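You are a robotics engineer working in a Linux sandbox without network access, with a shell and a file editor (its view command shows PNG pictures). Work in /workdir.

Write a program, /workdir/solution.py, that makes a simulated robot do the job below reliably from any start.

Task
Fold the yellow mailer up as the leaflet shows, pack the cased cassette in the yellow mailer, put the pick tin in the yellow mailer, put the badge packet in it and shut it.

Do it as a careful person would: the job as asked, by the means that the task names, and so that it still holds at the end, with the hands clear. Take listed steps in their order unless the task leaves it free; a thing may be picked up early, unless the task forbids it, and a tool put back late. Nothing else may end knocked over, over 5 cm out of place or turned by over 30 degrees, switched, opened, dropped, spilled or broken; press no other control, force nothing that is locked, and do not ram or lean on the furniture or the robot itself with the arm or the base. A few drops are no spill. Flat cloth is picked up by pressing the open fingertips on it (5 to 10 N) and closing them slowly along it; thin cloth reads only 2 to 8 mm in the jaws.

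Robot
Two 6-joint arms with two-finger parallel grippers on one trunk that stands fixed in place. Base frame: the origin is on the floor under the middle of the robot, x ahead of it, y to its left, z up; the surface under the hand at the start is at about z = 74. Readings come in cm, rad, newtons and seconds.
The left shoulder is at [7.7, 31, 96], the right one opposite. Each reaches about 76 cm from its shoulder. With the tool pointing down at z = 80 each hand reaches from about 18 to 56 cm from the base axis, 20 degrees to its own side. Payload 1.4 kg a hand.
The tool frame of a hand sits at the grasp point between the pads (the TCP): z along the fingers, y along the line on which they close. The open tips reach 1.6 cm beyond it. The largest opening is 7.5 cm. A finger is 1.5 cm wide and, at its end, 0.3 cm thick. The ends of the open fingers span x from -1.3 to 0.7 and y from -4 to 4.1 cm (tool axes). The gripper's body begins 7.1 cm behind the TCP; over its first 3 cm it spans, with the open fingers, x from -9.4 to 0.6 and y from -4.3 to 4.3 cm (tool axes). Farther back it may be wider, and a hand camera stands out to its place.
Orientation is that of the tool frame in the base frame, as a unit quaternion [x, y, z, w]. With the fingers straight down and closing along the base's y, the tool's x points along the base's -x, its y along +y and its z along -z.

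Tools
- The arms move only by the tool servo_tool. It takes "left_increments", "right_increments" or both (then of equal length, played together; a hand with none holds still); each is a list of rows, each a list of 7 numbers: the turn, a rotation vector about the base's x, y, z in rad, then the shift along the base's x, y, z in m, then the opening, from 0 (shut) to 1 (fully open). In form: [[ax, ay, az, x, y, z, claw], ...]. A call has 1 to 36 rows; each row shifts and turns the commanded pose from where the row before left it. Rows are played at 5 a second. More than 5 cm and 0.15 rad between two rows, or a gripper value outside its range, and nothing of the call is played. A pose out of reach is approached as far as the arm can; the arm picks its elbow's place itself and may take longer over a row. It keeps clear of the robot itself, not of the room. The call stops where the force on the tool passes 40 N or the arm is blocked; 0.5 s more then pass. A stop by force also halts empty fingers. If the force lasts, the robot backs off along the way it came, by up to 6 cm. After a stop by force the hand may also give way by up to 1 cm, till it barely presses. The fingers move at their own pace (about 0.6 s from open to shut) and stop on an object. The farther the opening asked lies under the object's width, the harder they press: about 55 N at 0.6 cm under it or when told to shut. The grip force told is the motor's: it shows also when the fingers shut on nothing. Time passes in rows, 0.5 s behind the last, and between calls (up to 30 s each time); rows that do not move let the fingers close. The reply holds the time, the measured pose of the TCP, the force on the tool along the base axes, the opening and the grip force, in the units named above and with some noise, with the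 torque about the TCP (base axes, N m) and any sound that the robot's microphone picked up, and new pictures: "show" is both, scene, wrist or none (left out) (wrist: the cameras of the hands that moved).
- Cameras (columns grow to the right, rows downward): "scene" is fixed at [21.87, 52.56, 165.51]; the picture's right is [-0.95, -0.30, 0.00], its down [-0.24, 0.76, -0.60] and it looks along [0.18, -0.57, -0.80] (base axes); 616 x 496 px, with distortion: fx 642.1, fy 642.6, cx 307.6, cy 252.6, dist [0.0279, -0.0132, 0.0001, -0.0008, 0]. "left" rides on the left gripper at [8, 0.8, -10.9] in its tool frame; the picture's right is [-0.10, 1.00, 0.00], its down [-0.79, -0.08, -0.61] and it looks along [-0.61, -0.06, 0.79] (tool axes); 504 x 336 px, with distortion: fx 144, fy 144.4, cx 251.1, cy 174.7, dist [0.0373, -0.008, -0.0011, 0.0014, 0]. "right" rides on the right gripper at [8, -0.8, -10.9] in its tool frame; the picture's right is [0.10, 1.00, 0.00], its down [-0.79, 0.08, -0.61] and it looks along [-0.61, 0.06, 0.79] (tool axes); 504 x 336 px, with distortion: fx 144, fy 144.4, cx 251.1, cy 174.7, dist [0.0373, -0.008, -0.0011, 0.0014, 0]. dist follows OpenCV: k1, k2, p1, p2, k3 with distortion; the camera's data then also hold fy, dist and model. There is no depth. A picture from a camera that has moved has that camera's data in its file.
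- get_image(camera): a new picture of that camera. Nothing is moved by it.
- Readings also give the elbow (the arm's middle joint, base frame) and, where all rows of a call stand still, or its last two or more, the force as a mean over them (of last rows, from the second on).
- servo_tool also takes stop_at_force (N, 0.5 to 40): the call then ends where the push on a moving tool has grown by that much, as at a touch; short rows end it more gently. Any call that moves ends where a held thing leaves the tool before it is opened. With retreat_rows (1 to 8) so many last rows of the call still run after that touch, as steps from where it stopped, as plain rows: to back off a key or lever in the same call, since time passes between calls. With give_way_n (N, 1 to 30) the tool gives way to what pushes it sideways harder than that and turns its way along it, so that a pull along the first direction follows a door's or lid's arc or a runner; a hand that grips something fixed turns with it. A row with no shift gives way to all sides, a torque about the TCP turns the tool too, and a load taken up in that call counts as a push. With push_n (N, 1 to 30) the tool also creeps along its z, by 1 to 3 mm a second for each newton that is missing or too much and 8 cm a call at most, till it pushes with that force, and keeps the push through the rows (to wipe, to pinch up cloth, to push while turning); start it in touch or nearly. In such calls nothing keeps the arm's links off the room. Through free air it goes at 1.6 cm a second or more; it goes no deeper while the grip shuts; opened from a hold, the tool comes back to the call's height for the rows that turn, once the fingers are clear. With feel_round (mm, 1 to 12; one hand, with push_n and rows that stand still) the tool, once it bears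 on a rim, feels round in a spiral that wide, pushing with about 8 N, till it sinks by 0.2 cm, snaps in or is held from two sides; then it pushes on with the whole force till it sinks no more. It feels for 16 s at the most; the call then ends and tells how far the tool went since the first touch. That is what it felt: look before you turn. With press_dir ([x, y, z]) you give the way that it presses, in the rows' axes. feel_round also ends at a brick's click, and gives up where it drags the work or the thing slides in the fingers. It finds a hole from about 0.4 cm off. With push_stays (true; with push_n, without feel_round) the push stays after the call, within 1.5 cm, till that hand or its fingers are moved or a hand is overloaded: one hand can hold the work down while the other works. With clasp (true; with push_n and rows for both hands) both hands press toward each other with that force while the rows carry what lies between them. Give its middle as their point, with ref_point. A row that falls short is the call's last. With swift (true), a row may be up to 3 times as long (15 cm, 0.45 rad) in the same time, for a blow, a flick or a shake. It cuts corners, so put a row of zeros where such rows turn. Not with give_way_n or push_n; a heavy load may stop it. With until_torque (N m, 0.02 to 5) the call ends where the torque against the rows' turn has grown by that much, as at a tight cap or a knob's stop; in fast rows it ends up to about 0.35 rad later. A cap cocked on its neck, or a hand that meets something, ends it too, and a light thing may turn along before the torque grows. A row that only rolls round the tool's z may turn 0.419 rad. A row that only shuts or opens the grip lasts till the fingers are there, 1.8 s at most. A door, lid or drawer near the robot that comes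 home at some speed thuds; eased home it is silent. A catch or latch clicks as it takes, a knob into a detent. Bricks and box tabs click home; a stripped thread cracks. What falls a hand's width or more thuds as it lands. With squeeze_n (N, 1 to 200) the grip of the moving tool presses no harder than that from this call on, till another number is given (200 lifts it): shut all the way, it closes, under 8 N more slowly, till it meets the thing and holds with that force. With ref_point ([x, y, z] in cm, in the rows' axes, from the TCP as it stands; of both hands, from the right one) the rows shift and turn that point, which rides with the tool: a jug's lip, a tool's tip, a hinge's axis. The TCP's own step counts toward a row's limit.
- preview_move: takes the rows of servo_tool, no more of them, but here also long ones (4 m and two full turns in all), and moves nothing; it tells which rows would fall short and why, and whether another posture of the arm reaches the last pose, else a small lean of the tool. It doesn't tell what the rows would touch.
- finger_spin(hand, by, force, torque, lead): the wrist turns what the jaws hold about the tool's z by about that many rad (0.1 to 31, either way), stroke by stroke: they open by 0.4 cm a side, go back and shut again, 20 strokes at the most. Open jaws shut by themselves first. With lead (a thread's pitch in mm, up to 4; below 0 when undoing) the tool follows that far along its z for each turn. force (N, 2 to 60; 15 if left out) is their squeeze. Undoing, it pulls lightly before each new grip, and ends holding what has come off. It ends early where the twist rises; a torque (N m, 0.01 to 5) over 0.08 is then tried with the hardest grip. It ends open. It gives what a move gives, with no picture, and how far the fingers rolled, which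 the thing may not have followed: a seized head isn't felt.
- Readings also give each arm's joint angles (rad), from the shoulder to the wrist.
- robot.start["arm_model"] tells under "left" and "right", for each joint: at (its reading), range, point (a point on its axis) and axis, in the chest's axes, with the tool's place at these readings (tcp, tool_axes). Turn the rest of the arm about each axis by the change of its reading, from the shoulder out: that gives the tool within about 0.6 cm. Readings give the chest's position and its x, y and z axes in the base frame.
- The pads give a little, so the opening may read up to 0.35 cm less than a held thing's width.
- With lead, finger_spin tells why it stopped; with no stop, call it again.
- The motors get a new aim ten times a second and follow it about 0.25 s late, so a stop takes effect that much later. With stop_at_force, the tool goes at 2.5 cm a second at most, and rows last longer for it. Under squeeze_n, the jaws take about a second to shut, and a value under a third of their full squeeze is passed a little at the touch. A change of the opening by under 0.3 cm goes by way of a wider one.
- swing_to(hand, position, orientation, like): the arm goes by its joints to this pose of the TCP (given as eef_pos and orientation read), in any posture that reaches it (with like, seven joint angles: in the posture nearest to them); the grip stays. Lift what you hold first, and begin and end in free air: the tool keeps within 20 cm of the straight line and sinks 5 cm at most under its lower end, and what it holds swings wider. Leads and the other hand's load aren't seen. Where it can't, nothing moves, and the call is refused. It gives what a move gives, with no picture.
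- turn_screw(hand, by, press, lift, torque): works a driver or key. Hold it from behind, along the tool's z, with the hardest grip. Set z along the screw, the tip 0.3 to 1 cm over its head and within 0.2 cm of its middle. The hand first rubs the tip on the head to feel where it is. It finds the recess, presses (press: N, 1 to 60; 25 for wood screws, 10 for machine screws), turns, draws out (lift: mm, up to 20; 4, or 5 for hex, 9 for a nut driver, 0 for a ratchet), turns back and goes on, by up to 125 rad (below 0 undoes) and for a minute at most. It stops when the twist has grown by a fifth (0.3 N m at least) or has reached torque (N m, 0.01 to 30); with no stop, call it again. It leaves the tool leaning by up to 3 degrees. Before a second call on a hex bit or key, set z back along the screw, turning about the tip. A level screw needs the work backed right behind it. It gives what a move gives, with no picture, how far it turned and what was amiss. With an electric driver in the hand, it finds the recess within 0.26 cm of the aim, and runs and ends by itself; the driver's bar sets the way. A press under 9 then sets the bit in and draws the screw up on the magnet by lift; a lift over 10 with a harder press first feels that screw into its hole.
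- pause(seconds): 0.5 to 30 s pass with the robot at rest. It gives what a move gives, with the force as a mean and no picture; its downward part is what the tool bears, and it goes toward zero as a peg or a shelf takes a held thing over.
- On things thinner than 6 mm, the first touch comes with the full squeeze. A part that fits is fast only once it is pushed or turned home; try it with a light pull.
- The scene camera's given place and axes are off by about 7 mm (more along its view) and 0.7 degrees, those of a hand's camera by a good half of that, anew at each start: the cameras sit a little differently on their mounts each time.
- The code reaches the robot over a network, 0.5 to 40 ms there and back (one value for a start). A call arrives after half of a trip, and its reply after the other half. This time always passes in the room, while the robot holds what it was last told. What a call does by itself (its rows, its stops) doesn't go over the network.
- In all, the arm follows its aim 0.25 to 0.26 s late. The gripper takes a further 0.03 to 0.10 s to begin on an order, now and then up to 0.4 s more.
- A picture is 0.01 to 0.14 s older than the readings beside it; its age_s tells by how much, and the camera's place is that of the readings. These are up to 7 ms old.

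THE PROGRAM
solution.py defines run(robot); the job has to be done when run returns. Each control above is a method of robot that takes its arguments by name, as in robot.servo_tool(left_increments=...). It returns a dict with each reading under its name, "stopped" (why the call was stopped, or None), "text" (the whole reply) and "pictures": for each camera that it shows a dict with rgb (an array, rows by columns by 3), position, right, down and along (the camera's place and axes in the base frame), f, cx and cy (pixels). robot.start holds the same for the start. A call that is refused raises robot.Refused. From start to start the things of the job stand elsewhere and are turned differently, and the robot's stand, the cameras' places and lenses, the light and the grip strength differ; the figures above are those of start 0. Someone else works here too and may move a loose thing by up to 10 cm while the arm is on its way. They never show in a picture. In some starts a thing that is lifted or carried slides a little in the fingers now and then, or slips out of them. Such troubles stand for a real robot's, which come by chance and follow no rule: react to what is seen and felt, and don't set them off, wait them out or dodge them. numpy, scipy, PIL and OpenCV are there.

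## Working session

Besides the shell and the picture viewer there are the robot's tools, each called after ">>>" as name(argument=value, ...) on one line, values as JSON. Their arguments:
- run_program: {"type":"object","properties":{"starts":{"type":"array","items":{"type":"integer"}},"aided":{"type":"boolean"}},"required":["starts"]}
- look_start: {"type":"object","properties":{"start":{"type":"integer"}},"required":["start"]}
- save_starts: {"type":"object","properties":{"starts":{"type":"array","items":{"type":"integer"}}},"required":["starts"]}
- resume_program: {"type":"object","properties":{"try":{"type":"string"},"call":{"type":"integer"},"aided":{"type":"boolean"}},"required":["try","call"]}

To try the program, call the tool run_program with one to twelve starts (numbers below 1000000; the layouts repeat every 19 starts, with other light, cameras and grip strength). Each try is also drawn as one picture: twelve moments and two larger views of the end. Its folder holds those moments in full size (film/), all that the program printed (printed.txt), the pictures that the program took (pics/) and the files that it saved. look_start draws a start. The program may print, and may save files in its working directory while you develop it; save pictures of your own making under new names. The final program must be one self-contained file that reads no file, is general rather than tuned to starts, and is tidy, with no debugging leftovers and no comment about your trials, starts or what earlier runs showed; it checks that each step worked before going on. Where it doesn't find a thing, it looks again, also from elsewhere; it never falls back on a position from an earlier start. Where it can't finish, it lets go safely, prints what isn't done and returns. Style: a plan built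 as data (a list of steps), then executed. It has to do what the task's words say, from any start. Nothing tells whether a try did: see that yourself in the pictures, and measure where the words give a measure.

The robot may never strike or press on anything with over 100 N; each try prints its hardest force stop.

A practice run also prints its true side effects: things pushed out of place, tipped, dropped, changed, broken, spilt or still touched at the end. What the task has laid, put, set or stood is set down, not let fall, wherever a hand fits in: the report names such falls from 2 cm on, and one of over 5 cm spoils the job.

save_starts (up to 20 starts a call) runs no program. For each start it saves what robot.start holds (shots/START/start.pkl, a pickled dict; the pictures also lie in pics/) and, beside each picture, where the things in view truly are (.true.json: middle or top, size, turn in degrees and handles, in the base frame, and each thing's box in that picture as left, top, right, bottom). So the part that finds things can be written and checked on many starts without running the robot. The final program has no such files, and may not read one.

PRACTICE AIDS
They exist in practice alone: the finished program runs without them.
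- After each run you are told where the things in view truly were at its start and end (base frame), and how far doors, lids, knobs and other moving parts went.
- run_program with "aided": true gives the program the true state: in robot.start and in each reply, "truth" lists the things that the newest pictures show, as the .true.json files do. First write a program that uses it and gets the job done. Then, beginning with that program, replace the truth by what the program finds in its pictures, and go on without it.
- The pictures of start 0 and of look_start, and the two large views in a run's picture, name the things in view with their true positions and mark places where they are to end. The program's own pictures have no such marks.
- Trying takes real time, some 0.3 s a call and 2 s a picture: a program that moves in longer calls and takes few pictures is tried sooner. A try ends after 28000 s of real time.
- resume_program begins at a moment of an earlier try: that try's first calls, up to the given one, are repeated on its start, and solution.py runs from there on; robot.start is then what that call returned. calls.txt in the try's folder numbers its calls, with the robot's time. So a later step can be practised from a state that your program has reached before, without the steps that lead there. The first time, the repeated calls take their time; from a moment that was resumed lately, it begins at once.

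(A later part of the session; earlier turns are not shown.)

```bash
cd /workdir && wc -l dev/[a-i]_*.py && cat dev/i_plan.py && cat mk.sh lg.sh
```

```text
  180 dev/a_kin.py
  118 dev/b_move.py
   52 dev/c_model.py
  323 dev/d_sight.py
  159 dev/e_items.py
  144 dev/f_job.py
  297 dev/g_items.py
  485 dev/h_fold.py
   91 dev/i_plan.py
 1849 total


# ---------------------------------------------------------------- the plan

# A step's "springs" name the folds that move if it has to let go midway: likely angle, least and most.
Step = namedtuple("Step", "title act check arguments springs tries", defaults=(None, (), {}, 4))

BACK = {"back wall": (25, 0, 70)}


def sprung_wall(side):
    return {f"{side} outer wall": (48, 0, 92), f"{side} wall top": (45, 0, 92), f"{side} inner wall": (35, 0, 100)}


PLAN = [
    Step("find the mailer and the things to pack", survey),
    Step("make room for folding", make_room, has_room, ("ears",), tries=6),
    Step("square the blank up", square_up, is_square, tries=6),
    Step("fold the left back ear", fold_back_ear, back_ear_stands, ("left",), {"left back ear": (45, 0, 120)}),
    Step("fold the right back ear", fold_back_ear, back_ear_stands, ("right",), {"right back ear": (45, 0, 120)}),
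    Step("make room for rolling the walls", make_room, has_room, ("walls",)),
    Step("crease the back wall", crease_back_wall, back_wall_stays, (18, 38.5), BACK),
    Step("crease the front wall", crease_front_wall, front_wall_is_creased, (), {"front wall": (15, 0, 50)}),
    Step("bend the back wall further", crease_back_wall, back_wall_stays, (33, None), BACK),
    Step("raise the back wall halfway", crease_back_wall, back_wall_stays, (44, 41), BACK),
    Step("stand the front wall up", stand_front_wall, front_wall_stands, (), {"front wall": (60, 0, 120)}),
    Step("fold the right front ear in", fold_front_ear, front_ear_stands, ("right",), {"right front ear": (45, -20, 130)}),
    Step("fold the left front ear in", fold_front_ear, front_ear_stands, ("left",), {"left front ear": (45, -20, 130)}),
    Step("roll the left wall in", roll_wall, wall_is_rolled, ("left",), {"back wall": (45, 20, 95), **sprung_wall("left")}),
    Step("roll the right wall in", roll_wall, wall_is_rolled, ("right",), sprung_wall("right")),
    Step("set the box in the middle", place_box, box_is_placed),
    Step("pack the cased cassette", pack, is_packed, ("cased cassette", 0), tries=6),
    Step("pack the pick tin", pack, is_packed, ("pick tin", 3.2), tries=6),
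    Step("pack the badge packet", pack, is_packed, ("badge packet", -3.1), tries=6),
    Step("crease the tuck flap", crease_tuck, tuck_is_creased, (), {"lid": (0, -10, 20), "tuck": (25, 0, 70)}),
    Step("fold the lid's wings in", enter_wings, wings_are_in),
    Step("shut the lid", shut_lid, lid_is_shut, (), {"lid": (45, 10, 100), "tuck": (50, 20, 100)}),
]


def let_go(job):
    """Opens both hands a little, backs them off the work and takes them up."""
    hands = job.hands
    for side in SIDES:
        opening = min(JAWS, max(3, hands.width(side) + 1))
        now = hands.aim[side] = hands.pose(side)
        job.go(side, (now, opening), base=WORLD, rest=2)
        if now[2, 3] < TABLE + 12 and hands.reaches(side, backed(now, 4)):
            job.go(side, (backed(now, 4), opening), base=WORLD, step=1.5)
    job.stand_by()
    for side in SIDES:
        hands.reset(side)


def recover(job, step):
    """After trouble: lets go and sees how things now stand; tells whether that worked."""
    try:
        let_go(job)
        if job.room:
            for name, limits in step.springs.items():
                if name not in job.mailer.locked:
                    job.expect(name, *limits)
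            job.look(3)
        return True
    except (Trouble, job.robot.Refused) as trouble:
        print(f"Trouble while letting go: {trouble}.")
        return False


def carry_out(job, step):
    """Tries a step till its check passes; tells whether it did."""
    for _ in range(step.tries):
        try:
            step.act(job, *step.arguments)
            seen = True
        except (Trouble, job.robot.Refused) as trouble:
            print(f"Trouble ({step.title}): {trouble}.")
            seen = recover(job, step) and step.check is not None
        if seen and (step.check is None or step.check(job, *step.arguments)):
            return True
        print(f"Not yet done: {step.title}.")
    return False


def run(robot):
    job = Job(robot)
    for index, step in enumerate(PLAN):
        if not carry_out(job, step):
            print("Not done: " + "; ".join(rest.title for rest in PLAN[index:]) + ".")
            return
    print("The mailer is folded, packed and shut.")
#!/bin/bash
# mk.sh            : final program
# mk.sh dev [RUN STEP] [STOP]: with the recorder; RUN STEP resumes before that step
cd /workdir
cat dev/[a-i]_*.py > solution.py
if [ "$1" = dev ]; then
python3 - "$@" >> solution.py <<'P'
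import sys,pickle,glob,base64,os
a=sys.argv[2:]
print('\nSTOP=',int(os.environ.get('STOP',99)))
if a:
    f=glob.glob(f'runs/{a[0]}*/states.pkl')[0]; s=pickle.load(open(f,'rb'))[int(a[1])]
    print('STATE=',repr(base64.b64encode(pickle.dumps(s,2)).decode())); print(f.split('/')[1],'call',s['call'],file=sys.stderr)
else: print('STATE=None')
P
cat dev/x_dev.py >> solution.py
fi
python3 -m py_compile solution.py
#!/bin/bash
# lg.sh RUN START FROM [TO]: the log of steps FROM..TO
awk -v a=$3 -v b=${4:-$3} '/^== /{on=($2>=a && $2<=b)} on' /workdir/runs/$1*_start$2/log.txt | sed -E 's/ w0\.0[0-9]//g; s/lag/d/g; s/\. / /g; s/\.\]/]/g; s/ +/ /g; s/\[ /[/g; s/ \]/]/g; s/-0([] ])/0\1/g; s/^([0-9]+) t[0-9]+ [a-z_]+:/\1 /; s/>[a-z_]+:/>/'
```

```bash
cd /workdir && cat dev/h_fold.py
```

```text
# ---------------------------------------------------------------- steps: folding up the tray

def springs_back_to(angle):
    """Where a fold comes to rest after it has been bent this far."""
    return 0.55 * (angle - 11)


def near_place(job):
    return squared(max(35, job.room.near + 6), job.middle)


def fold_back_ear(job, side):
    """One hand holds the blank; a finger of the other works the ear's edge up, slips under it and lays it right over."""
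    sign, helper, ear = SIDES[side], OTHER[side], f"{side} back ear"

    def finger(x, z, lean=62):
        return put((sign * x, 9.5, z), attitude(90, lean, 90 + sign * 90), -sign * 2.17), 3.75

    def arc(radius, angle):
        x, _, z = spot("right back ear", {"right back ear": angle}, 9 + radius, 0)
        return finger(x, z, max(52, 62 - angle / 10))

    job.move({side: [finger(17, 12, 40)], helper: [(leaning(-sign * 8, 2, 12, 25), 4)]})
    job.hold_down(helper, -sign * 3.5, 9.5, lean=10, opening=4, depth=3.8)
    job.go(side, finger(16.5, 4))
    for _ in range(4):
        job.expect(ear, job.folds[ear], 0, 60)
        job.look()
        job.go(side, finger(16, 2), finger(15.8, -0.6), step=1)
        job.go(side, finger(12.6, -0.5), step=0.5)
        if job.folds[ear] > 9:
            break
        job.go(side, *[arc(3.6 + angle / 80, angle) for angle in range(10, 61, 10)], step=0.8)
        job.go(side, finger(16.5, 4), step=1.5)
    else:
        raise Trouble(f"the finger does not get under the {ear}")
    job.expect(ear, 90, 0, 120)
    job.go(side, *[arc(3.8, angle) for angle in (*range(10, 171, 16), 180, 190)], step=1.2)
    job.go(side, finger(6, 4, 52), finger(8, 8, 52), step=2)
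    job.rise(helper, 6)
    job.move({side: [finger(16, 13, 35)], helper: [(frame((-sign * 10, -4, 7)) @ job.aim(helper), 4)]})
    job.look()


def back_ear_stands(job, side):
    return job.folds[f"{side} back ear"] > 72


def hold_flap(job):
    job.hold_down("left", -16.5, -2, lean=25, opening=JAWS)


def take_back_ear(job):
    """Pinches the right back ear, the handle for the back wall; returns the tool's pose and its lean."""
    def at(lean):
        return put(spot("right back ear", job.folds, 12.5, 10.9, CARD / 2), attitude(90, lean, 90), depth=0.9)

    job.rise("right")
    lean = job.easiest("right", range(0, 40, 5), lambda lean: [at(lean), raised(at(lean), 7)])
    job.go("right", (raised(at(lean), 7), 3), rest=1)
    job.look()
    job.go("right", (raised(at(lean), 4), 3), (at(lean), 3), step=1.5)
    job.pinch("right", 0.1, 0.6)
    if job.folds["base"] < 5:
        return at(lean), lean
    wall = job.folds["back wall"]
    angles = np.linspace(wall - job.folds["base"], wall + 3, 5)
    job.go("right", *[(with_back_wall(job, at(lean), angle), 0) for angle in angles], step=1.5)
    job.folds["base"] = 0
    hold_flap(job)
    leave_back_ear(job)
    return take_back_ear(job)


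def leave_back_ear(job):
    job.grip("right", 3, rest=1)
    job.go("right", (raised(backed(job.aim("right"), 4), 3), 3), step=2)


def with_back_wall(job, tool, angle):
    """Where a tool that holds the back wall gets to as that is turned to an angle."""
    return placement("back wall", {"back wall": angle}) @ invert(placement("back wall", job.folds)) @ tool


def crease_back_wall(job, rest, forward):
    """Bends the back wall up so that it stays at an angle; takes the mailer forward unless that needs another go."""
    tool, lean = take_back_ear(job)
    job.rise("left")
    start = job.folds["back wall"]
    top = min(11 + (rest + 6) / 0.55, start + 62 - lean)
    end = springs_back_to(top)
    place = near_place(job)
    if forward and end > rest + 1:
        x = max(forward + max(0, job.middle) / 2, job.room.near + 10.5)
        place = squared(min(x, job.room.far(job.middle) - 32 + 0.27 * end), job.middle)
    job.expect("back wall", start, 0, 70)
    angles = np.linspace(start, top, 9)[1:]
    job.go("right", *[(job.towards(place, (angle - start) / (top - start)) @ with_back_wall(job, tool, angle), 0)
                      for angle in angles], step=1.5, rest=10)
    job.go("right", *[(job.towards(place) @ with_back_wall(job, tool, angle), 0)
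                      for angle in np.linspace(top, end + 2, 5)[1:]], step=1.5)
    job.mailer.pose, job.folds["back wall"] = place, end
    if end < 40:
        hold_flap(job)
    leave_back_ear(job)
    job.look(1.5)


def back_wall_stays(job, rest, forward):
    return job.folds["back wall"] > rest - 4


def crease_front_wall(job):
    """The left hand holds the front wall down while the right tips the rest of the blank up."""
    def thumb(z, x=-7):
        return put((x, -7.6, z), attitude(0, 20, 0)), 0

    def tipped(angle):
        return about(np.array([0, -5.9, CARD / 2]), X, angle) @ tool, 0

    tool, _ = take_back_ear(job)
    job.rise("left")
    job.go("left", thumb(12, -10), thumb(8), thumb(1.5))
    job.go("left", thumb(-1.8), step=0.7)
    top = job.easiest("right", range(72, 40, -4), lambda angle: [tipped(angle)[0]])
    job.expect("front wall", 22, 0, 50)
    job.go("right", *[tipped(angle) for angle in np.linspace(0, top, 9)[1:]], step=1.5, rest=10)
    job.go("right", *[tipped(angle) for angle in np.linspace(top, 24, 6)[1:]], step=2)
    job.go("left", thumb(3), thumb(12, -12))
    job.go("right", *[tipped(angle) for angle in (16, 8, 0)], step=2, rest=2)
    job.look(1.5)
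    hold_flap(job)
    leave_back_ear(job)


def front_wall_is_creased(job):
    return job.folds["front wall"] > 15


def stand_front_wall(job):
    """The left hand pinches the front wall's edge and bends it far over, so that it springs back to upright."""
    def hand(angle, tilt, opening, along=5.5, inward=CARD / 2, slant=45, outer=False, sink=0.0):
        axes = np.c_[np.cross(Z, heading(90 - slant)), Z, heading(90 - slant)]
        rotation = placement("front wall", {"front wall": tilt})[:3, :3] @ axes
        point = spot("front wall", {"front wall": angle}, -5, -5.9 - along, inward) - sink * Z
        return put(point, rotation, -opening / 2 * outer), opening

    def under():
        start = job.folds["front wall"]
        return hand(start, max(55, start), 4, 5.8, -0.9, outer=True)[0]

    job.move({"right": [(leaning(14, 0, 14, 20), 3)], "left": [(put((-12, -10, 13), attitude(45, 20, 45)), 4)]})
    job.go("left", (backed(under(), 5), 4), step=3, rest=1)
    job.look()
    start = job.folds["front wall"]
    job.expect("front wall", start, 0, 120)
    job.go("left", (backed(under(), 4), 4), (under(), 4), step=1)
    first = max(60, start)
    job.go("left", hand(max(40, start), max(58, start), 2.5, inward=0, outer=True), hand(first, first, 0, sink=0.8),
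           step=0.7, rest=2)
    job.check_hold("left", 0.1, 0.6)
    place = near_place(job)
    job.go("left", *[(job.towards(place, min(1, (angle - first) / (115 - first))) @ hand(angle, angle, 0, sink=0.2 + angle / 150)[0], 0)
                     for angle in np.linspace(first, 126, 8)[1:]], step=1.5)
    job.mailer.pose, job.folds["front wall"] = place, 122
    job.expect("front wall", 122, 90, 140)
    job.look(1.5)
    job.hold_down("right", 4.6, 3, lean=10, opening=1.5, depth=3.6)
    job.expect("front wall", 86, 30, 120)
    job.go("left", hand(140, 120, 2.4, 6.2, 0, outer=True), hand(152, 108, 3.3, 6.4, 0, 40, True),
           hand(166, 96, 3.8, 6.4, 0, 38, True), step=1)
    job.go("left", hand(180, 94, 3.8, 6.6, 0, 38, True), step=0.7)
    job.hands.wait(15)
    off = hand(80, 90, 3.8, 6.2, -0.7, 38, True)[0]
    job.go("left", *[hand(angle, 90, 3.8, 6.2, 0, 38, True) for angle in range(165, 89, -15)], (off, 3.8),
           (backed(off, 5), 3.8), step=1.5)
    for side in SIDES:
        job.expect(f"{side} front ear", -10, -30, 20)
    job.stand_by("left")
    job.look()


def front_wall_stands(job):
    return job.folds["front wall"] > 74


def fold_front_ear(job, side):
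    """One hand holds the blank; the other pinches the ear from above and turns it right round."""
    sign, ear = SIDES[side], f"{side} front ear"

    def hand(angle, turned=None, wall=None):
        folds = {**job.folds, "front wall": wall or job.folds["front wall"]}
        rotation = placement(ear, {**folds, ear: turned or angle})[:3, :3] @ np.c_[-sign * X, sign * Z, Y]
        return put(spot(ear, {**folds, ear: angle}, sign * 12.9, -10.7, CARD / 2), rotation)

    job.hold_down(OTHER[side], -sign * 16.5, 0, opening=JAWS, depth=2.0)
    job.rise(side)
    first = max(28, job.folds[ear])
    job.go(side, (backed(hand(job.folds[ear], first), 7), 4), rest=1)
    job.look()
    start = job.folds[ear]
    job.expect(ear, 90, -20, 130)
    job.go(side, (backed(hand(start, first), 5), 4), (hand(start, first), 4), step=1.5)
    job.go(side, (hand(first), 0), step=0.7, rest=2)
    job.check_hold(side, 0.1, 0.6)
    job.go(side, *[(hand(angle), 0) for angle in np.linspace(first, 168, 13)[1:]], step=1, rest=15)
    # An ear on a wall that leans outward would prop the side wall's top up, so the wall is left leaning inward.
    job.go(side, *[(hand(angle), 0) for angle in range(150, 89, -12)], (hand(90, wall=97), 0), step=1, rest=2)
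    job.grip(side, 3, rest=1)
    job.go(side, (raised(job.aim(side), 8), 3), step=2)
    job.folds["front wall"] = 86
    job.look()


def front_ear_stands(job, side):
    return 75 < job.folds[f"{side} front ear"] < 110


def hold_back_wall_up(job):
    if job.folds["base"] < 5 and job.folds["left outer wall"] < 15:
        hold_flap(job)
    tool, _ = take_back_ear(job)
    job.rise("left", 9)
    start, place = job.folds["back wall"], near_place(job)
    job.go("right", *[(job.towards(place, share) @ with_back_wall(job, tool, start + share * (95 - start)), 0)
                      for share in np.linspace(0, 1, 7)[1:]], step=1.5, rest=5)
    job.mailer.pose = place
    job.expect("back wall", 92, 76, 104)
    job.look(1.5)


def take_side_wall(job, side, y=2.5, z=4.0, lean=45):
    """Pinches a finished side wall; returns the tool's pose."""
    x = SIDES[side] * 8.95
    job.go(side, (leaning(x, 0.5, 12, lean), 3.2), (leaning(x, y, z, lean), 3.2), step=2)
    job.pinch(side, 0.6, 1.4)
    return leaning(x, y, z, lean)


def wall_hand(side, x, z, lean, opening):
    """A hand at a side wall with the inner face of its outer finger at a point, leant toward the box."""
    sign = SIDES[side]
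    return put((sign * x, 0.5, z), turn(Y, sign * lean) @ attitude(90, 30, 90), sign * opening / 2), opening


def lift_side_wall(job, side, held):
    """The other hand rolls the box, so that a finger gets under the long flap and stands it up."""
    sign, helper = SIDES[side], OTHER[side]

    def under(outer, bend, along):
        folds = {"right outer wall": outer, "right wall top": bend, "right inner wall": bend}
        return wall_hand(side, *spot("right inner wall", folds, 17.32 + along, 0)[::2], min(55, 38 + outer / 2.5), 0)

    rolled = about(np.array([-sign * 9.32, 0, 0]), Y, -sign * 9) @ held
    job.move({helper: [(rolled, 0)], side: [wall_hand(side, 26.5, 9, 25, 0)]}, step=2)
    job.go(side, wall_hand(side, 26, 1.3, 32, 0), wall_hand(side, 24, 1.2, 40, 0), wall_hand(side, 21.8, 1.4, 46, 0), step=1.5)
    job.move({helper: [(held, 0)], side: [under(25, 4, 3.2)]}, step=1)
    job.go(side, *[under(angle, angle / 8, 2.8) for angle in (40, 55, 70, 85)], step=1.5)
    job.folds.update({f"{side} wall top": 6, f"{side} inner wall": 5})
    job.expect(f"{side} outer wall", 84, 0, 100)
    job.look()
    if job.folds[f"{side} outer wall"] < 65:
        raise Trouble(f"the {side} wall did not come up")


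def over_wall(side, angle, radius, lean, opening, ahead=0.0):
    """A hand with a finger on the long flap as that is folded over the top of a side wall by an angle."""
    x, _, z = np.array([9.32, 0, 7.46]) + turn(Y, -angle) @ [-ahead, 0, radius]
    return wall_hand(side, x, z, lean, opening)


def catching_path(side):
    """The way of a hand onto a side wall that has been rolled before and has sprung half open."""
    return [wall_hand(side, *place, 6.4) for place in ((19, 15, 40), (14, 12, 52), (12, 9.5, 55), (7, 10, 45))]


def curling_path(side):
    return [over_wall(side, *values) for values in
            ((70, 4.1, 28, 6.4, 0.5), (95, 4.5, 14, 6.4, 0.5), (120, 5.0, 0, 5.8, 0.4), (138, 5.8, -10, 5.6, 0.3))]


def curl_side_wall(job, side, held):
    """One finger rolls the long flap inward and down while the other stays outside the wall."""
    if job.folds[f"{side} wall top"] + job.folds[f"{side} inner wall"] < 45:
        lift_side_wall(job, side, held)
        path = [over_wall(side, *values) for values in ((10, 3.4, 55, 3), (20, 3.5, 52, 5.5), (45, 3.8, 42, 6.2, 0.4))]
    else:
        first, *path = catching_path(side)
        job.go(side, first)
    job.go(side, *path, step=1.2)
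    job.go(side, *curling_path(side), step=1)
    job.folds.update({f"{side} outer wall": 90, f"{side} wall top": 95, f"{side} inner wall": 42})


def seat_side_wall(job, side):
    """Squeezes the inner wall against the outer, then presses the wall down with the palm till its tabs click home."""
    def squeezing(opening):
        x, _, z = np.array([9.5, 0, 7.6]) + turn(Y, -15) @ [-opening, 0, -4.9]
        return wall_hand(side, x, z, -15, opening)

    def astride(z, opening, back=0.0):
        return leaning(SIDES[side] * 8.9, 0.5 - back, z, 33), opening

    clicks = job.hands.clicks
    job.go(side, squeezing(4.6), squeezing(1.6), step=0.5)
    for slack in (1.0, 0.85, 1.15):
        job.grip(side, 0, rest=3)
        job.go(side, astride(3, 0), step=0.5)
        job.check_hold(side, 0.6, 1.4)
        job.grip(side, slack, rest=3)
        for depth in np.arange(1, 6.1, 0.7):
            job.go(side, astride(-depth, slack, depth / 4), step=0.5)
            if job.hands.force(side)[2] > 25:
                break
        job.go(side, astride(2.5, slack), step=1)
        if job.hands.clicks > clicks:
            break
    else:
        job.go(side, *[*catching_path(side), *curling_path(side)][::-1], step=1.2)
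        raise Trouble(f"the tabs of the {side} wall do not click home")
    job.go(side, astride(3, 2.5), step=1)
    for part in ("outer wall", "wall top", "inner wall", "front ear", "back ear"):
        job.folds[f"{side} {part}"] = 90
        job.mailer.locked.add(f"{side} {part}")


def leave_side_wall(job, side):
    """Opens the fingers and draws them out, tipped away from the other hand."""
    sign = SIDES[side]
    tipped = about(np.array([sign * 8.95, 0, 6.5]), Y, sign * 14) @ job.aim(side)
    job.grip(side, 3.2, rest=1)
    job.go(side, (tipped, 3.2), (frame((sign * 1.5, -2, 7)) @ tipped, 3.2), step=2)
    job.stand_by(side)


def roll_wall(job, side):
    """Rolls a side wall in over the ears. The first needs the back wall held up, the second is held by the first."""
    if side == "left":
        hold_back_wall_up(job)
        curl_side_wall(job, side, about(np.array([0, 5.9, CARD / 2]), X, -4) @ job.aim("right"))
    else:
        curl_side_wall(job, side, take_side_wall(job, "left", z=4.2, lean=52))
        leave_side_wall(job, "left")
        job.look()
    seat_side_wall(job, side)
    leave_side_wall(job, side)
    if side == "left":
        leave_back_ear(job)
        job.stand_by("right")
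    job.expect("back wall", 85, 30, 95)
    job.look(2)


def wall_is_rolled(job, side):
    return min(job.folds[f"{side} outer wall"], job.folds["back wall"]) > 76


def move_box(job, x, y):
    tool = take_side_wall(job, "left", z=3.5)
    job.go("left", (job.towards(squared(x, y)) @ tool, 0), step=1.5, rest=2)
    job.mailer.pose = squared(x, y)


def place_box(job):
    job.middle = -3
    move_box(job, 40, job.middle)
    leave_side_wall(job, "left")
    job.look(1.5)


def box_is_placed(job):
    offset = gap(job.mailer.pose, squared(40, job.middle))
    return np.hypot(*offset[:2]) < 2.5 and abs(np.degrees(offset[5])) < 6


# ---------------------------------------------------------------- steps: shutting the lid

def crease_tuck(job):
    """The left hand holds the box while the right pinches the tuck flap and bends it forward."""
    def hand(lid, tuck, opening, tilt=None):
        folds = {**job.folds, "lid": lid, "tuck": tuck}
        axes = np.c_[np.cross(Z, -heading(55)), Z, -heading(55)]
        rotation = placement("tuck", {**folds, "tuck": tilt or tuck})[:3, :3] @ axes
        return put(spot("tuck", folds, 4, 28.95, CARD / 2), rotation), opening

    move_box(job, 41.5, -1)
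    job.look()
    lid, tuck = job.folds["lid"], job.folds["tuck"]
    job.expect("tuck", 46, 0, 70)
    job.go("right", (backed(hand(lid, tuck, 5, tuck + 15)[0], 5.5), 5))
    job.go("right", hand(lid, tuck, 5, tuck + 12), step=1.5)
    job.go("right", hand(3, tuck + 6, 0), rest=2)
    job.check_hold("right", 0.1, 0.6)
    job.go("right", *[hand(3 - angle / 8.4, angle, 0) for angle in np.linspace(tuck + 6, 92, 7)[1:]], step=1.5)
    job.go("right", *[hand((48 - angle) / 6, angle, 0) for angle in (80, 65, 48)], step=1.5)
    job.go("right", hand(0, 48, 4), (backed(hand(0, 48, 4)[0], 5), 4), step=2)
    job.go("right", (leaning(20, -3, 22, 30), 4))
    leave_side_wall(job, "left")
    job.look()


def tuck_is_creased(job):
    return job.folds["tuck"] > 35


def enter_wings(job):
    """Both hands pinch the lid's wings, fold them in and lower the lid till they are well inside the walls."""
    def hand(side, wing, lid, tilt=None, hinge=None):
        sign, name = SIDES[side], f"{side} lid wing"
        fingers = -heading(90 - sign * 48)
        axes = np.c_[np.cross(sign * Z, fingers), sign * Z, fingers]
        rotation = placement(name, {**job.folds, "lid": hinge or lid, name: tilt or wing})[:3, :3] @ axes
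        return put(spot(name, {**job.folds, "lid": lid, name: wing}, sign * 12.68, 20.2, CARD / 2), rotation)

    def both(opening, *states, back=0, **options):
        job.move({side: [(backed(hand(side, *state), back), opening) for state in states] for side in SIDES}, **options)

    lid = job.folds["lid"]
    both(5, (0, lid, 18), back=5, rest=1)
    job.look()
    both(5, (0, lid, 14), step=1.5)
    both(0, (8, lid), rest=2)
    for side in SIDES:
        job.check_hold(side, 0.1, 0.6)
        job.expect(f"{side} lid wing", 88, 40, 100)
    both(0, *[(wing, lid) for wing in (15, 30, 45, 60, 75, 86, 92)], step=1.5)
    job.look()
    hinge = min(job.easiest(side, range(30, 0, -4), lambda angle: [backed(hand(side, 92, 50, None, angle), back) for back in (0, 3.5)])
                for side in SIDES)
    both(0, *[(92, angle) for angle in np.linspace(lid, hinge, 5)[1:]], step=0.7)
    both(0, (92, hinge), squeeze_n=8, rest=3)
    both(0, *[(92, angle, None, hinge) for angle in np.linspace(hinge, 50, 5)[1:]], step=0.5)
    job.hands.wait(15)
    job.expect("lid", 42, 10, 70)
    both(2.5, (90, 50, None, hinge), rest=1)
    both(2.5, (90, 50, None, hinge), back=3.5, step=1.5, squeeze_n=200)
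    job.move({side: [(frame((sign * 5, 0, 2)) @ job.aim(side) @ frame(rotation=turn(Y, 15)), 2.5)]
              for side, sign in SIDES.items()})
    job.stand_by()
    job.expect("tuck", 45, 20, 80)
    job.look()


def wings_are_in(job):
    return job.folds["lid"] > 33


def shut_lid(job):
    """The left hand backs the box. The right one forks the tuck flap, steers it behind the front wall and presses."""
    def prop(x, y, z):
        return put((x, y, z), attitude(0, 54, 0)), 5.5

    bias = np.zeros(3)

    def fork(y, z, lean, opening=JAWS, finger=1, step=0.6):
        rotation = turn(X, lean) @ turn(Y, 20) @ attitude(180)
        tip = np.array([0.7, finger * opening / 2, 1.6])
        job.go("right", (frame((0, y, z) + bias - rotation @ tip, rotation), opening), step=step)
        reached = carry(invert(job.mailer.pose) @ job.hands.pose("right"), tip)
        bias[1:] = np.clip(bias + 0.7 * ((0, y, z) - reached), -2.5, 2.5)[1:]

    job.go("left", prop(-15, 9, 11), prop(-13, 11.2, 6), prop(3, 11.2, 5))
    job.go("left", prop(3, 9.2, 5), step=0.7)
    fork(-6, 21, 15, step=4)
    job.look(1.5)
    fork(-6, 15.8, 15, step=1)
    for y, z in ((-6.1, 14), (-5.5, 12.3), (-4.3, 11.2), (-4.1, 10.8)):
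        fork(y, z, 18)
    for y, z, lean, opening in ((-4.1, 10.4, 22, 5.6), (-4.2, 9.4, 27, 5.3), (-4.4, 8.4, 32, 5.2)):
        fork(y, z, lean, opening)
    bias[1] = 0
    for y, z, lean, opening in ((-0.3, 10.5, 20, 6), (-0.4, 10, 5, JAWS), (-0.6, 8.5, 0, JAWS), (-0.6, 6.8, 0, JAWS)):
        fork(y, z, lean, opening, finger=-1)
    job.expect("lid", 95, 10, 100)
    job.expect("tuck", 84, 30, 100)
    job.go("right", (raised(job.aim("right"), 10), JAWS), step=1)
    job.go("left", prop(3, 11.2, 5), prop(-14, 11.2, 7))
    job.stand_by()
    job.look(1.5)


def lid_is_shut(job):
    return job.folds["lid"] + job.folds["back wall"] > 172
```

```bash
cd /workdir && cat dev/b_move.py dev/f_job.py
```

```text
# ---------------------------------------------------------------- moving

class Trouble(Exception):
    """A step did not work out."""


class Hands:
    """Both arms: their commanded poses, their readings, and moves given as true poses."""

    CORNERS = np.array([*product((-9.4, 0.6), (-4.3, 4.3), (-7.1, -10)), *product((6.7, 9.3), (-2, 2), (-9.6, -12.2)),
                        *product((-7.4, -1.4), (-3, 3), [-20])])

    def __init__(self, robot):
        self.robot = robot
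        self.reading = robot.start
        chest = np.array(robot.start["chest position"])
        self.arm = {side: Kinematics(robot.start["arm_model"][side], chest) for side in SIDES}
        self.command = {side: self.read_pose(side) for side in SIDES}
        self.aim = dict(self.command)
        self.opening = {side: JAWS for side in SIDES}
        self.clicks = 0

    def read_pose(self, side):
        rotation = Rotation.from_quat(self.reading[side + "_orientation"]).as_matrix()
        return frame(self.reading[side + "_eef_pos"], rotation)

    def pose(self, side):
        return self.arm[side].actual(self.read_pose(side))

    def force(self, side):
        return np.array(self.reading[side + "_force"])

    def width(self, side):
        return self.reading[side + "_gripper_width"]

    def reaches(self, side, *poses):
        """Whether the arm gets to all these poses with the hand clear of the table and of the robot's shelf."""
        for pose in poses:
            x, y, z = carry(pose, self.CORNERS).T
            if z.min() < TABLE + 0.8 or np.any((x < 17.5) & (abs(y) < 43) & (z < 88)):
                return False
            arm = self.arm[side]
            if arm.solve(pose)[1] < 0 or arm.solve(arm.command_for(pose))[1] < 0.05:
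                return False
        return True

    def play(self, rows, **options):
        """Sends each hand's rows of (command pose, opening); returns why and in which row the arms stopped early."""
        for first in range(0, len(next(iter(rows.values()))), 36):
            increments = {}
            for side in rows:
                increments[side + "_increments"] = []
                for pose, opening in rows[side][first:first + 36]:
                    step = gap(self.command[side], pose)
                    increments[side + "_increments"].append(
                        [*map(float, np.r_[step[3:], step[:3] / 100, np.clip(opening / JAWS, 0, 1)])])
                    self.command[side], self.opening[side] = pose, opening
            self.reading = self.robot.servo_tool(**increments, **options)
            lines, stopped = self.reading["text"].splitlines(), self.reading["stopped"]
            self.clicks += sum(line.count("click") for line in lines if "heard" in line)
            if stopped:
                number = re.search(r"row (\d+)", stopped)
                row = first + (int(number[1]) - 1 if number else 0)
                self.command = {side: self.read_pose(side) for side in SIDES}
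                self.opening.update({side: path[min(row, len(path) - 1)][1] for side, path in rows.items()})
                return stopped, row
            short = [side for side in rows if any(f"{side} hand out of reach" in line for line in lines)]
            if short:
                self.command.update({side: self.read_pose(side) for side in short})
                return f"fell short with the {' and '.join(short)} hand", first
        return None, None

    def reset(self, side):
        """In free air: makes the robot's commanded pose the one noted here, which a stop may have parted."""
        pose = self.command[side]
        self.reading = self.robot.swing_to(hand=side, position=pose[:3, 3].tolist(),
                                           orientation=Rotation.from_matrix(pose[:3, :3]).as_quat().tolist(),
                                           like=list(self.reading[side + "_joint angles"]))

    def wait(self, seconds):
        """Lets time pass. A stop takes the pressure off both hands, so they then press again."""
        self.reading = self.robot.pause(seconds=seconds)
        if self.reading["stopped"]:
            self.command = {side: self.read_pose(side) for side in SIDES}
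            self.move({side: [(self.aim[side], self.opening[side])] for side in SIDES}, step=0.7)

    def move(self, paths, step=4.0, rest=0, resumes=3, **options):
        """Moves hands together along straight legs through their lists of (true pose, opening)."""
        rows, aims, legs = {side: [] for side in paths}, dict(self.aim), []
        for leg in range(max(len(path) for path in paths.values())):
            goals = {side: path[min(leg, len(path) - 1)] for side, path in paths.items()}
            starts = {side: rows[side][-1] if rows[side] else (self.command[side], self.opening[side]) for side in paths}
            ends = {side: self.arm[side].command_for(goals[side][0]) for side in paths}
            spans = [gap(starts[side][0], ends[side]) for side in paths]
            count = max(max(np.linalg.norm(s[:3]) / step, np.linalg.norm(s[3:]) / 0.13) for s in spans)
            count = max(1, int(np.ceil(count - 0.1)))
            legs += [leg] * count
            for side, (goal, opening) in goals.items():
                start, before = starts[side]
                rows[side] += [(blend(start, ends[side], share), before + share * (opening - before))
                               for share in np.arange(1, count + 1) / count]
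                aims[side] = goal
        for side in rows:
            for pose, _ in rows[side]:
                if self.arm[side].solve(pose)[1] < 0:
                    raise Trouble(f"the {side} hand cannot reach {pose[:3, 3].round()}")
        self.aim = aims
        stopped, row = self.play({side: rows[side] + rows[side][-1:] * rest for side in rows}, **options)
        if stopped:
            # Card that snaps out from between open fingers ends a call, though nothing was meant to be held.
            snapped = "left the tool" in stopped and all(self.opening[side] for side in paths if f"{side} hand" in stopped)
            if not (snapped and resumes):
                raise Trouble(f"the arms {stopped}")
            leg = legs[min(row, len(legs) - 1)]
            left = {side: paths.get(side, [])[leg:] or [(aims[side], self.opening[side])] for side in SIDES}
            self.aim = {side: self.pose(side) for side in SIDES}
            self.move(left, step, rest, resumes - 1, **options)


# ---------------------------------------------------------------- the job at hand

WORLD = np.eye(4)


def put(point, rotation, aside=0.0, depth=1.6):
    """The pose of a tool so turned whose fingertip, this far aside of its middle, is at the point."""
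    return frame(np.asarray(point) - rotation @ [0.05, aside, depth], rotation)


def leaning(x, y, z, lean=0):
    """In the mailer's frame: fingertips at a point, with the hand's back and its lean toward the lid."""
    return put((x, y, z), attitude(90, lean, 90))


def raised(pose, height):
    return frame((0, 0, height)) @ pose


def backed(pose, distance):
    return pose @ frame((0, 0, -distance))


def squared(x, y):
    """The mailer's pose at a place on the table, with its lid away from the robot."""
    return frame((x, y, TABLE), turn(Z, -90))


class Job:
    """The robot and what it knows. Paths are lists of (tool pose, opening), by default in the mailer's frame."""

    def __init__(self, robot):
        self.robot = robot
        self.hands = Hands(robot)
        self.mailer = Mailer(self.hands)
        self.items = {item.name: item for item in things_to_pack()}
        self.room = None
        self.middle = -4.0
        self.unsure = {}

    @property
    def folds(self):
        return self.mailer.folds

    def views(self, *cameras):
        return [self.mailer.view(camera, self.robot.get_image(camera=camera)["pictures"][camera])
                for camera in cameras or ("scene", *SIDES)]

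    def expect(self, name, angle, low, high):
        """Notes that a fold is about to change, so that the next look measures it."""
        self.folds[name], self.unsure[name] = angle, (low, high)

    def look(self, doubt=1.0):
        views = self.views()
        if not self.mailer.track(views, doubt, self.unsure):
            raise Trouble("the mailer does not look as expected")
        self.unsure = {}
        return views

    def move(self, paths, base=None, **options):
        base = self.mailer.pose if base is None else base
        paths = {side: [(base @ pose, opening) for pose, opening in path] for side, path in paths.items()}
        self.hands.move(paths, **options)

    def go(self, side, *path, **options):
        self.move({side: path}, **options)

    def aim(self, side):
        return invert(self.mailer.pose) @ self.hands.aim[side]

    def grip(self, side, opening, **options):
        self.go(side, (self.aim(side), opening), **options)

    def rise(self, side, height=12):
        """Takes a hand straight up to at least this height over the table."""
        now = self.aim(side)
        if now[2, 3] < height - 1:
            self.go(side, (raised(now, height - now[2, 3]), self.hands.opening[side]))

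    def pinch(self, side, low, high, **options):
        """Shuts the fingers and makes sure that they hold something of about this thickness."""
        self.grip(side, 0, rest=2, **options)
        self.check_hold(side, low, high)

    def check_hold(self, side, low, high):
        if not low < self.hands.width(side) < high:
            raise Trouble(f"the {side} fingers read {self.hands.width(side):.1f} cm")

    def reaches(self, side, *poses):
        return self.hands.reaches(side, *[self.mailer.pose @ pose for pose in poses])

    def easiest(self, side, choices, poses_for):
        """The first choice whose poses are all in reach."""
        for choice in choices:
            if self.reaches(side, *poses_for(choice)):
                return choice
        raise Trouble(f"the work is out of the {side} hand's reach")

    def towards(self, place, share=1.0):
        """The motion, in the mailer's frame, that takes the mailer this share of the way to a place."""
        return invert(self.mailer.pose) @ blend(self.mailer.pose, place, share)

    def hold_down(self, side, x, y, lean=0, opening=3, depth=2.4):
        """Presses the fingertips on card that lies on the table, leaning the hand as far as its reach needs."""
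        def hand(z, lean, aside):
            return put((x, y, z), attitude(90, lean, 90 + SIDES[side] * aside))

        choices = product([*range(lean, 50, 5), *range(lean - 5, -1, -5)], (0, 35))
        choice = self.easiest(side, choices, lambda choice: [hand(z, *choice) for z in (12, -depth)])
        self.go(side, (hand(12, *choice), opening), (hand(1.5, *choice), opening))
        self.go(side, (hand(CARD - depth, *choice), opening), step=0.7)

    def miss(self, side, pose):
        """The shift, in the mailer's frame, from where the tool is to a pose."""
        return pose[:3, 3] - carry(invert(self.mailer.pose), self.hands.pose(side)[:3, 3])

    def drag(self, paths, extra=6, limit=7.0):
        """Slides pressed fingertips along paths, leading each hand by as much as friction holds it back."""
        leads = dict.fromkeys(paths, np.zeros(3))
        last = len(next(iter(paths.values()))) - 1
        for index in [*range(last), *[last] * extra]:
            self.move({side: [(frame(leads[side]) @ path[index], self.hands.opening[side])] for side, path in paths.items()},
                      step=1.0)
            misses = {side: self.miss(side, path[index]) * (1, 1, 0) for side, path in paths.items()}
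            for side, path in paths.items():
                lead = np.clip(leads[side] + 0.7 * misses[side], -limit, limit)
                ahead = raised(path[min(index + 1, last)], 1)
                leads[side] = next((lead * share for share in (1, 0.75, 0.5) if self.reaches(side, frame(lead * share) @ ahead)), 0 * lead)
            if index == last and np.abs(list(misses.values())).max() < 0.5:
                break
        self.move({side: [(path[-1], self.hands.opening[side])] for side, path in paths.items()})

    def stand_by(self, *sides):
        """Takes hands up and out to the sides, from where their cameras see the work."""
        paths = {}
        for side in sides or SIDES:
            now, opening = self.hands.aim[side], self.hands.opening[side]
            home = put((34, self.middle - SIDES[side] * 21, TABLE + 17), attitude(0, 20, 0))
            rise = max(0, TABLE + 13 - now[2, 3])
            ways = [frame(now[:3, 3] + rise * Z, blend(now, home, share)[:3, :3]) for share in (0, 0.25, 0.5, 1)]
            paths[side] = [(next((way for way in ways if self.hands.reaches(side, way)), home), opening), (home, 4)]
        self.move(paths, WORLD, squeeze_n=200)
```

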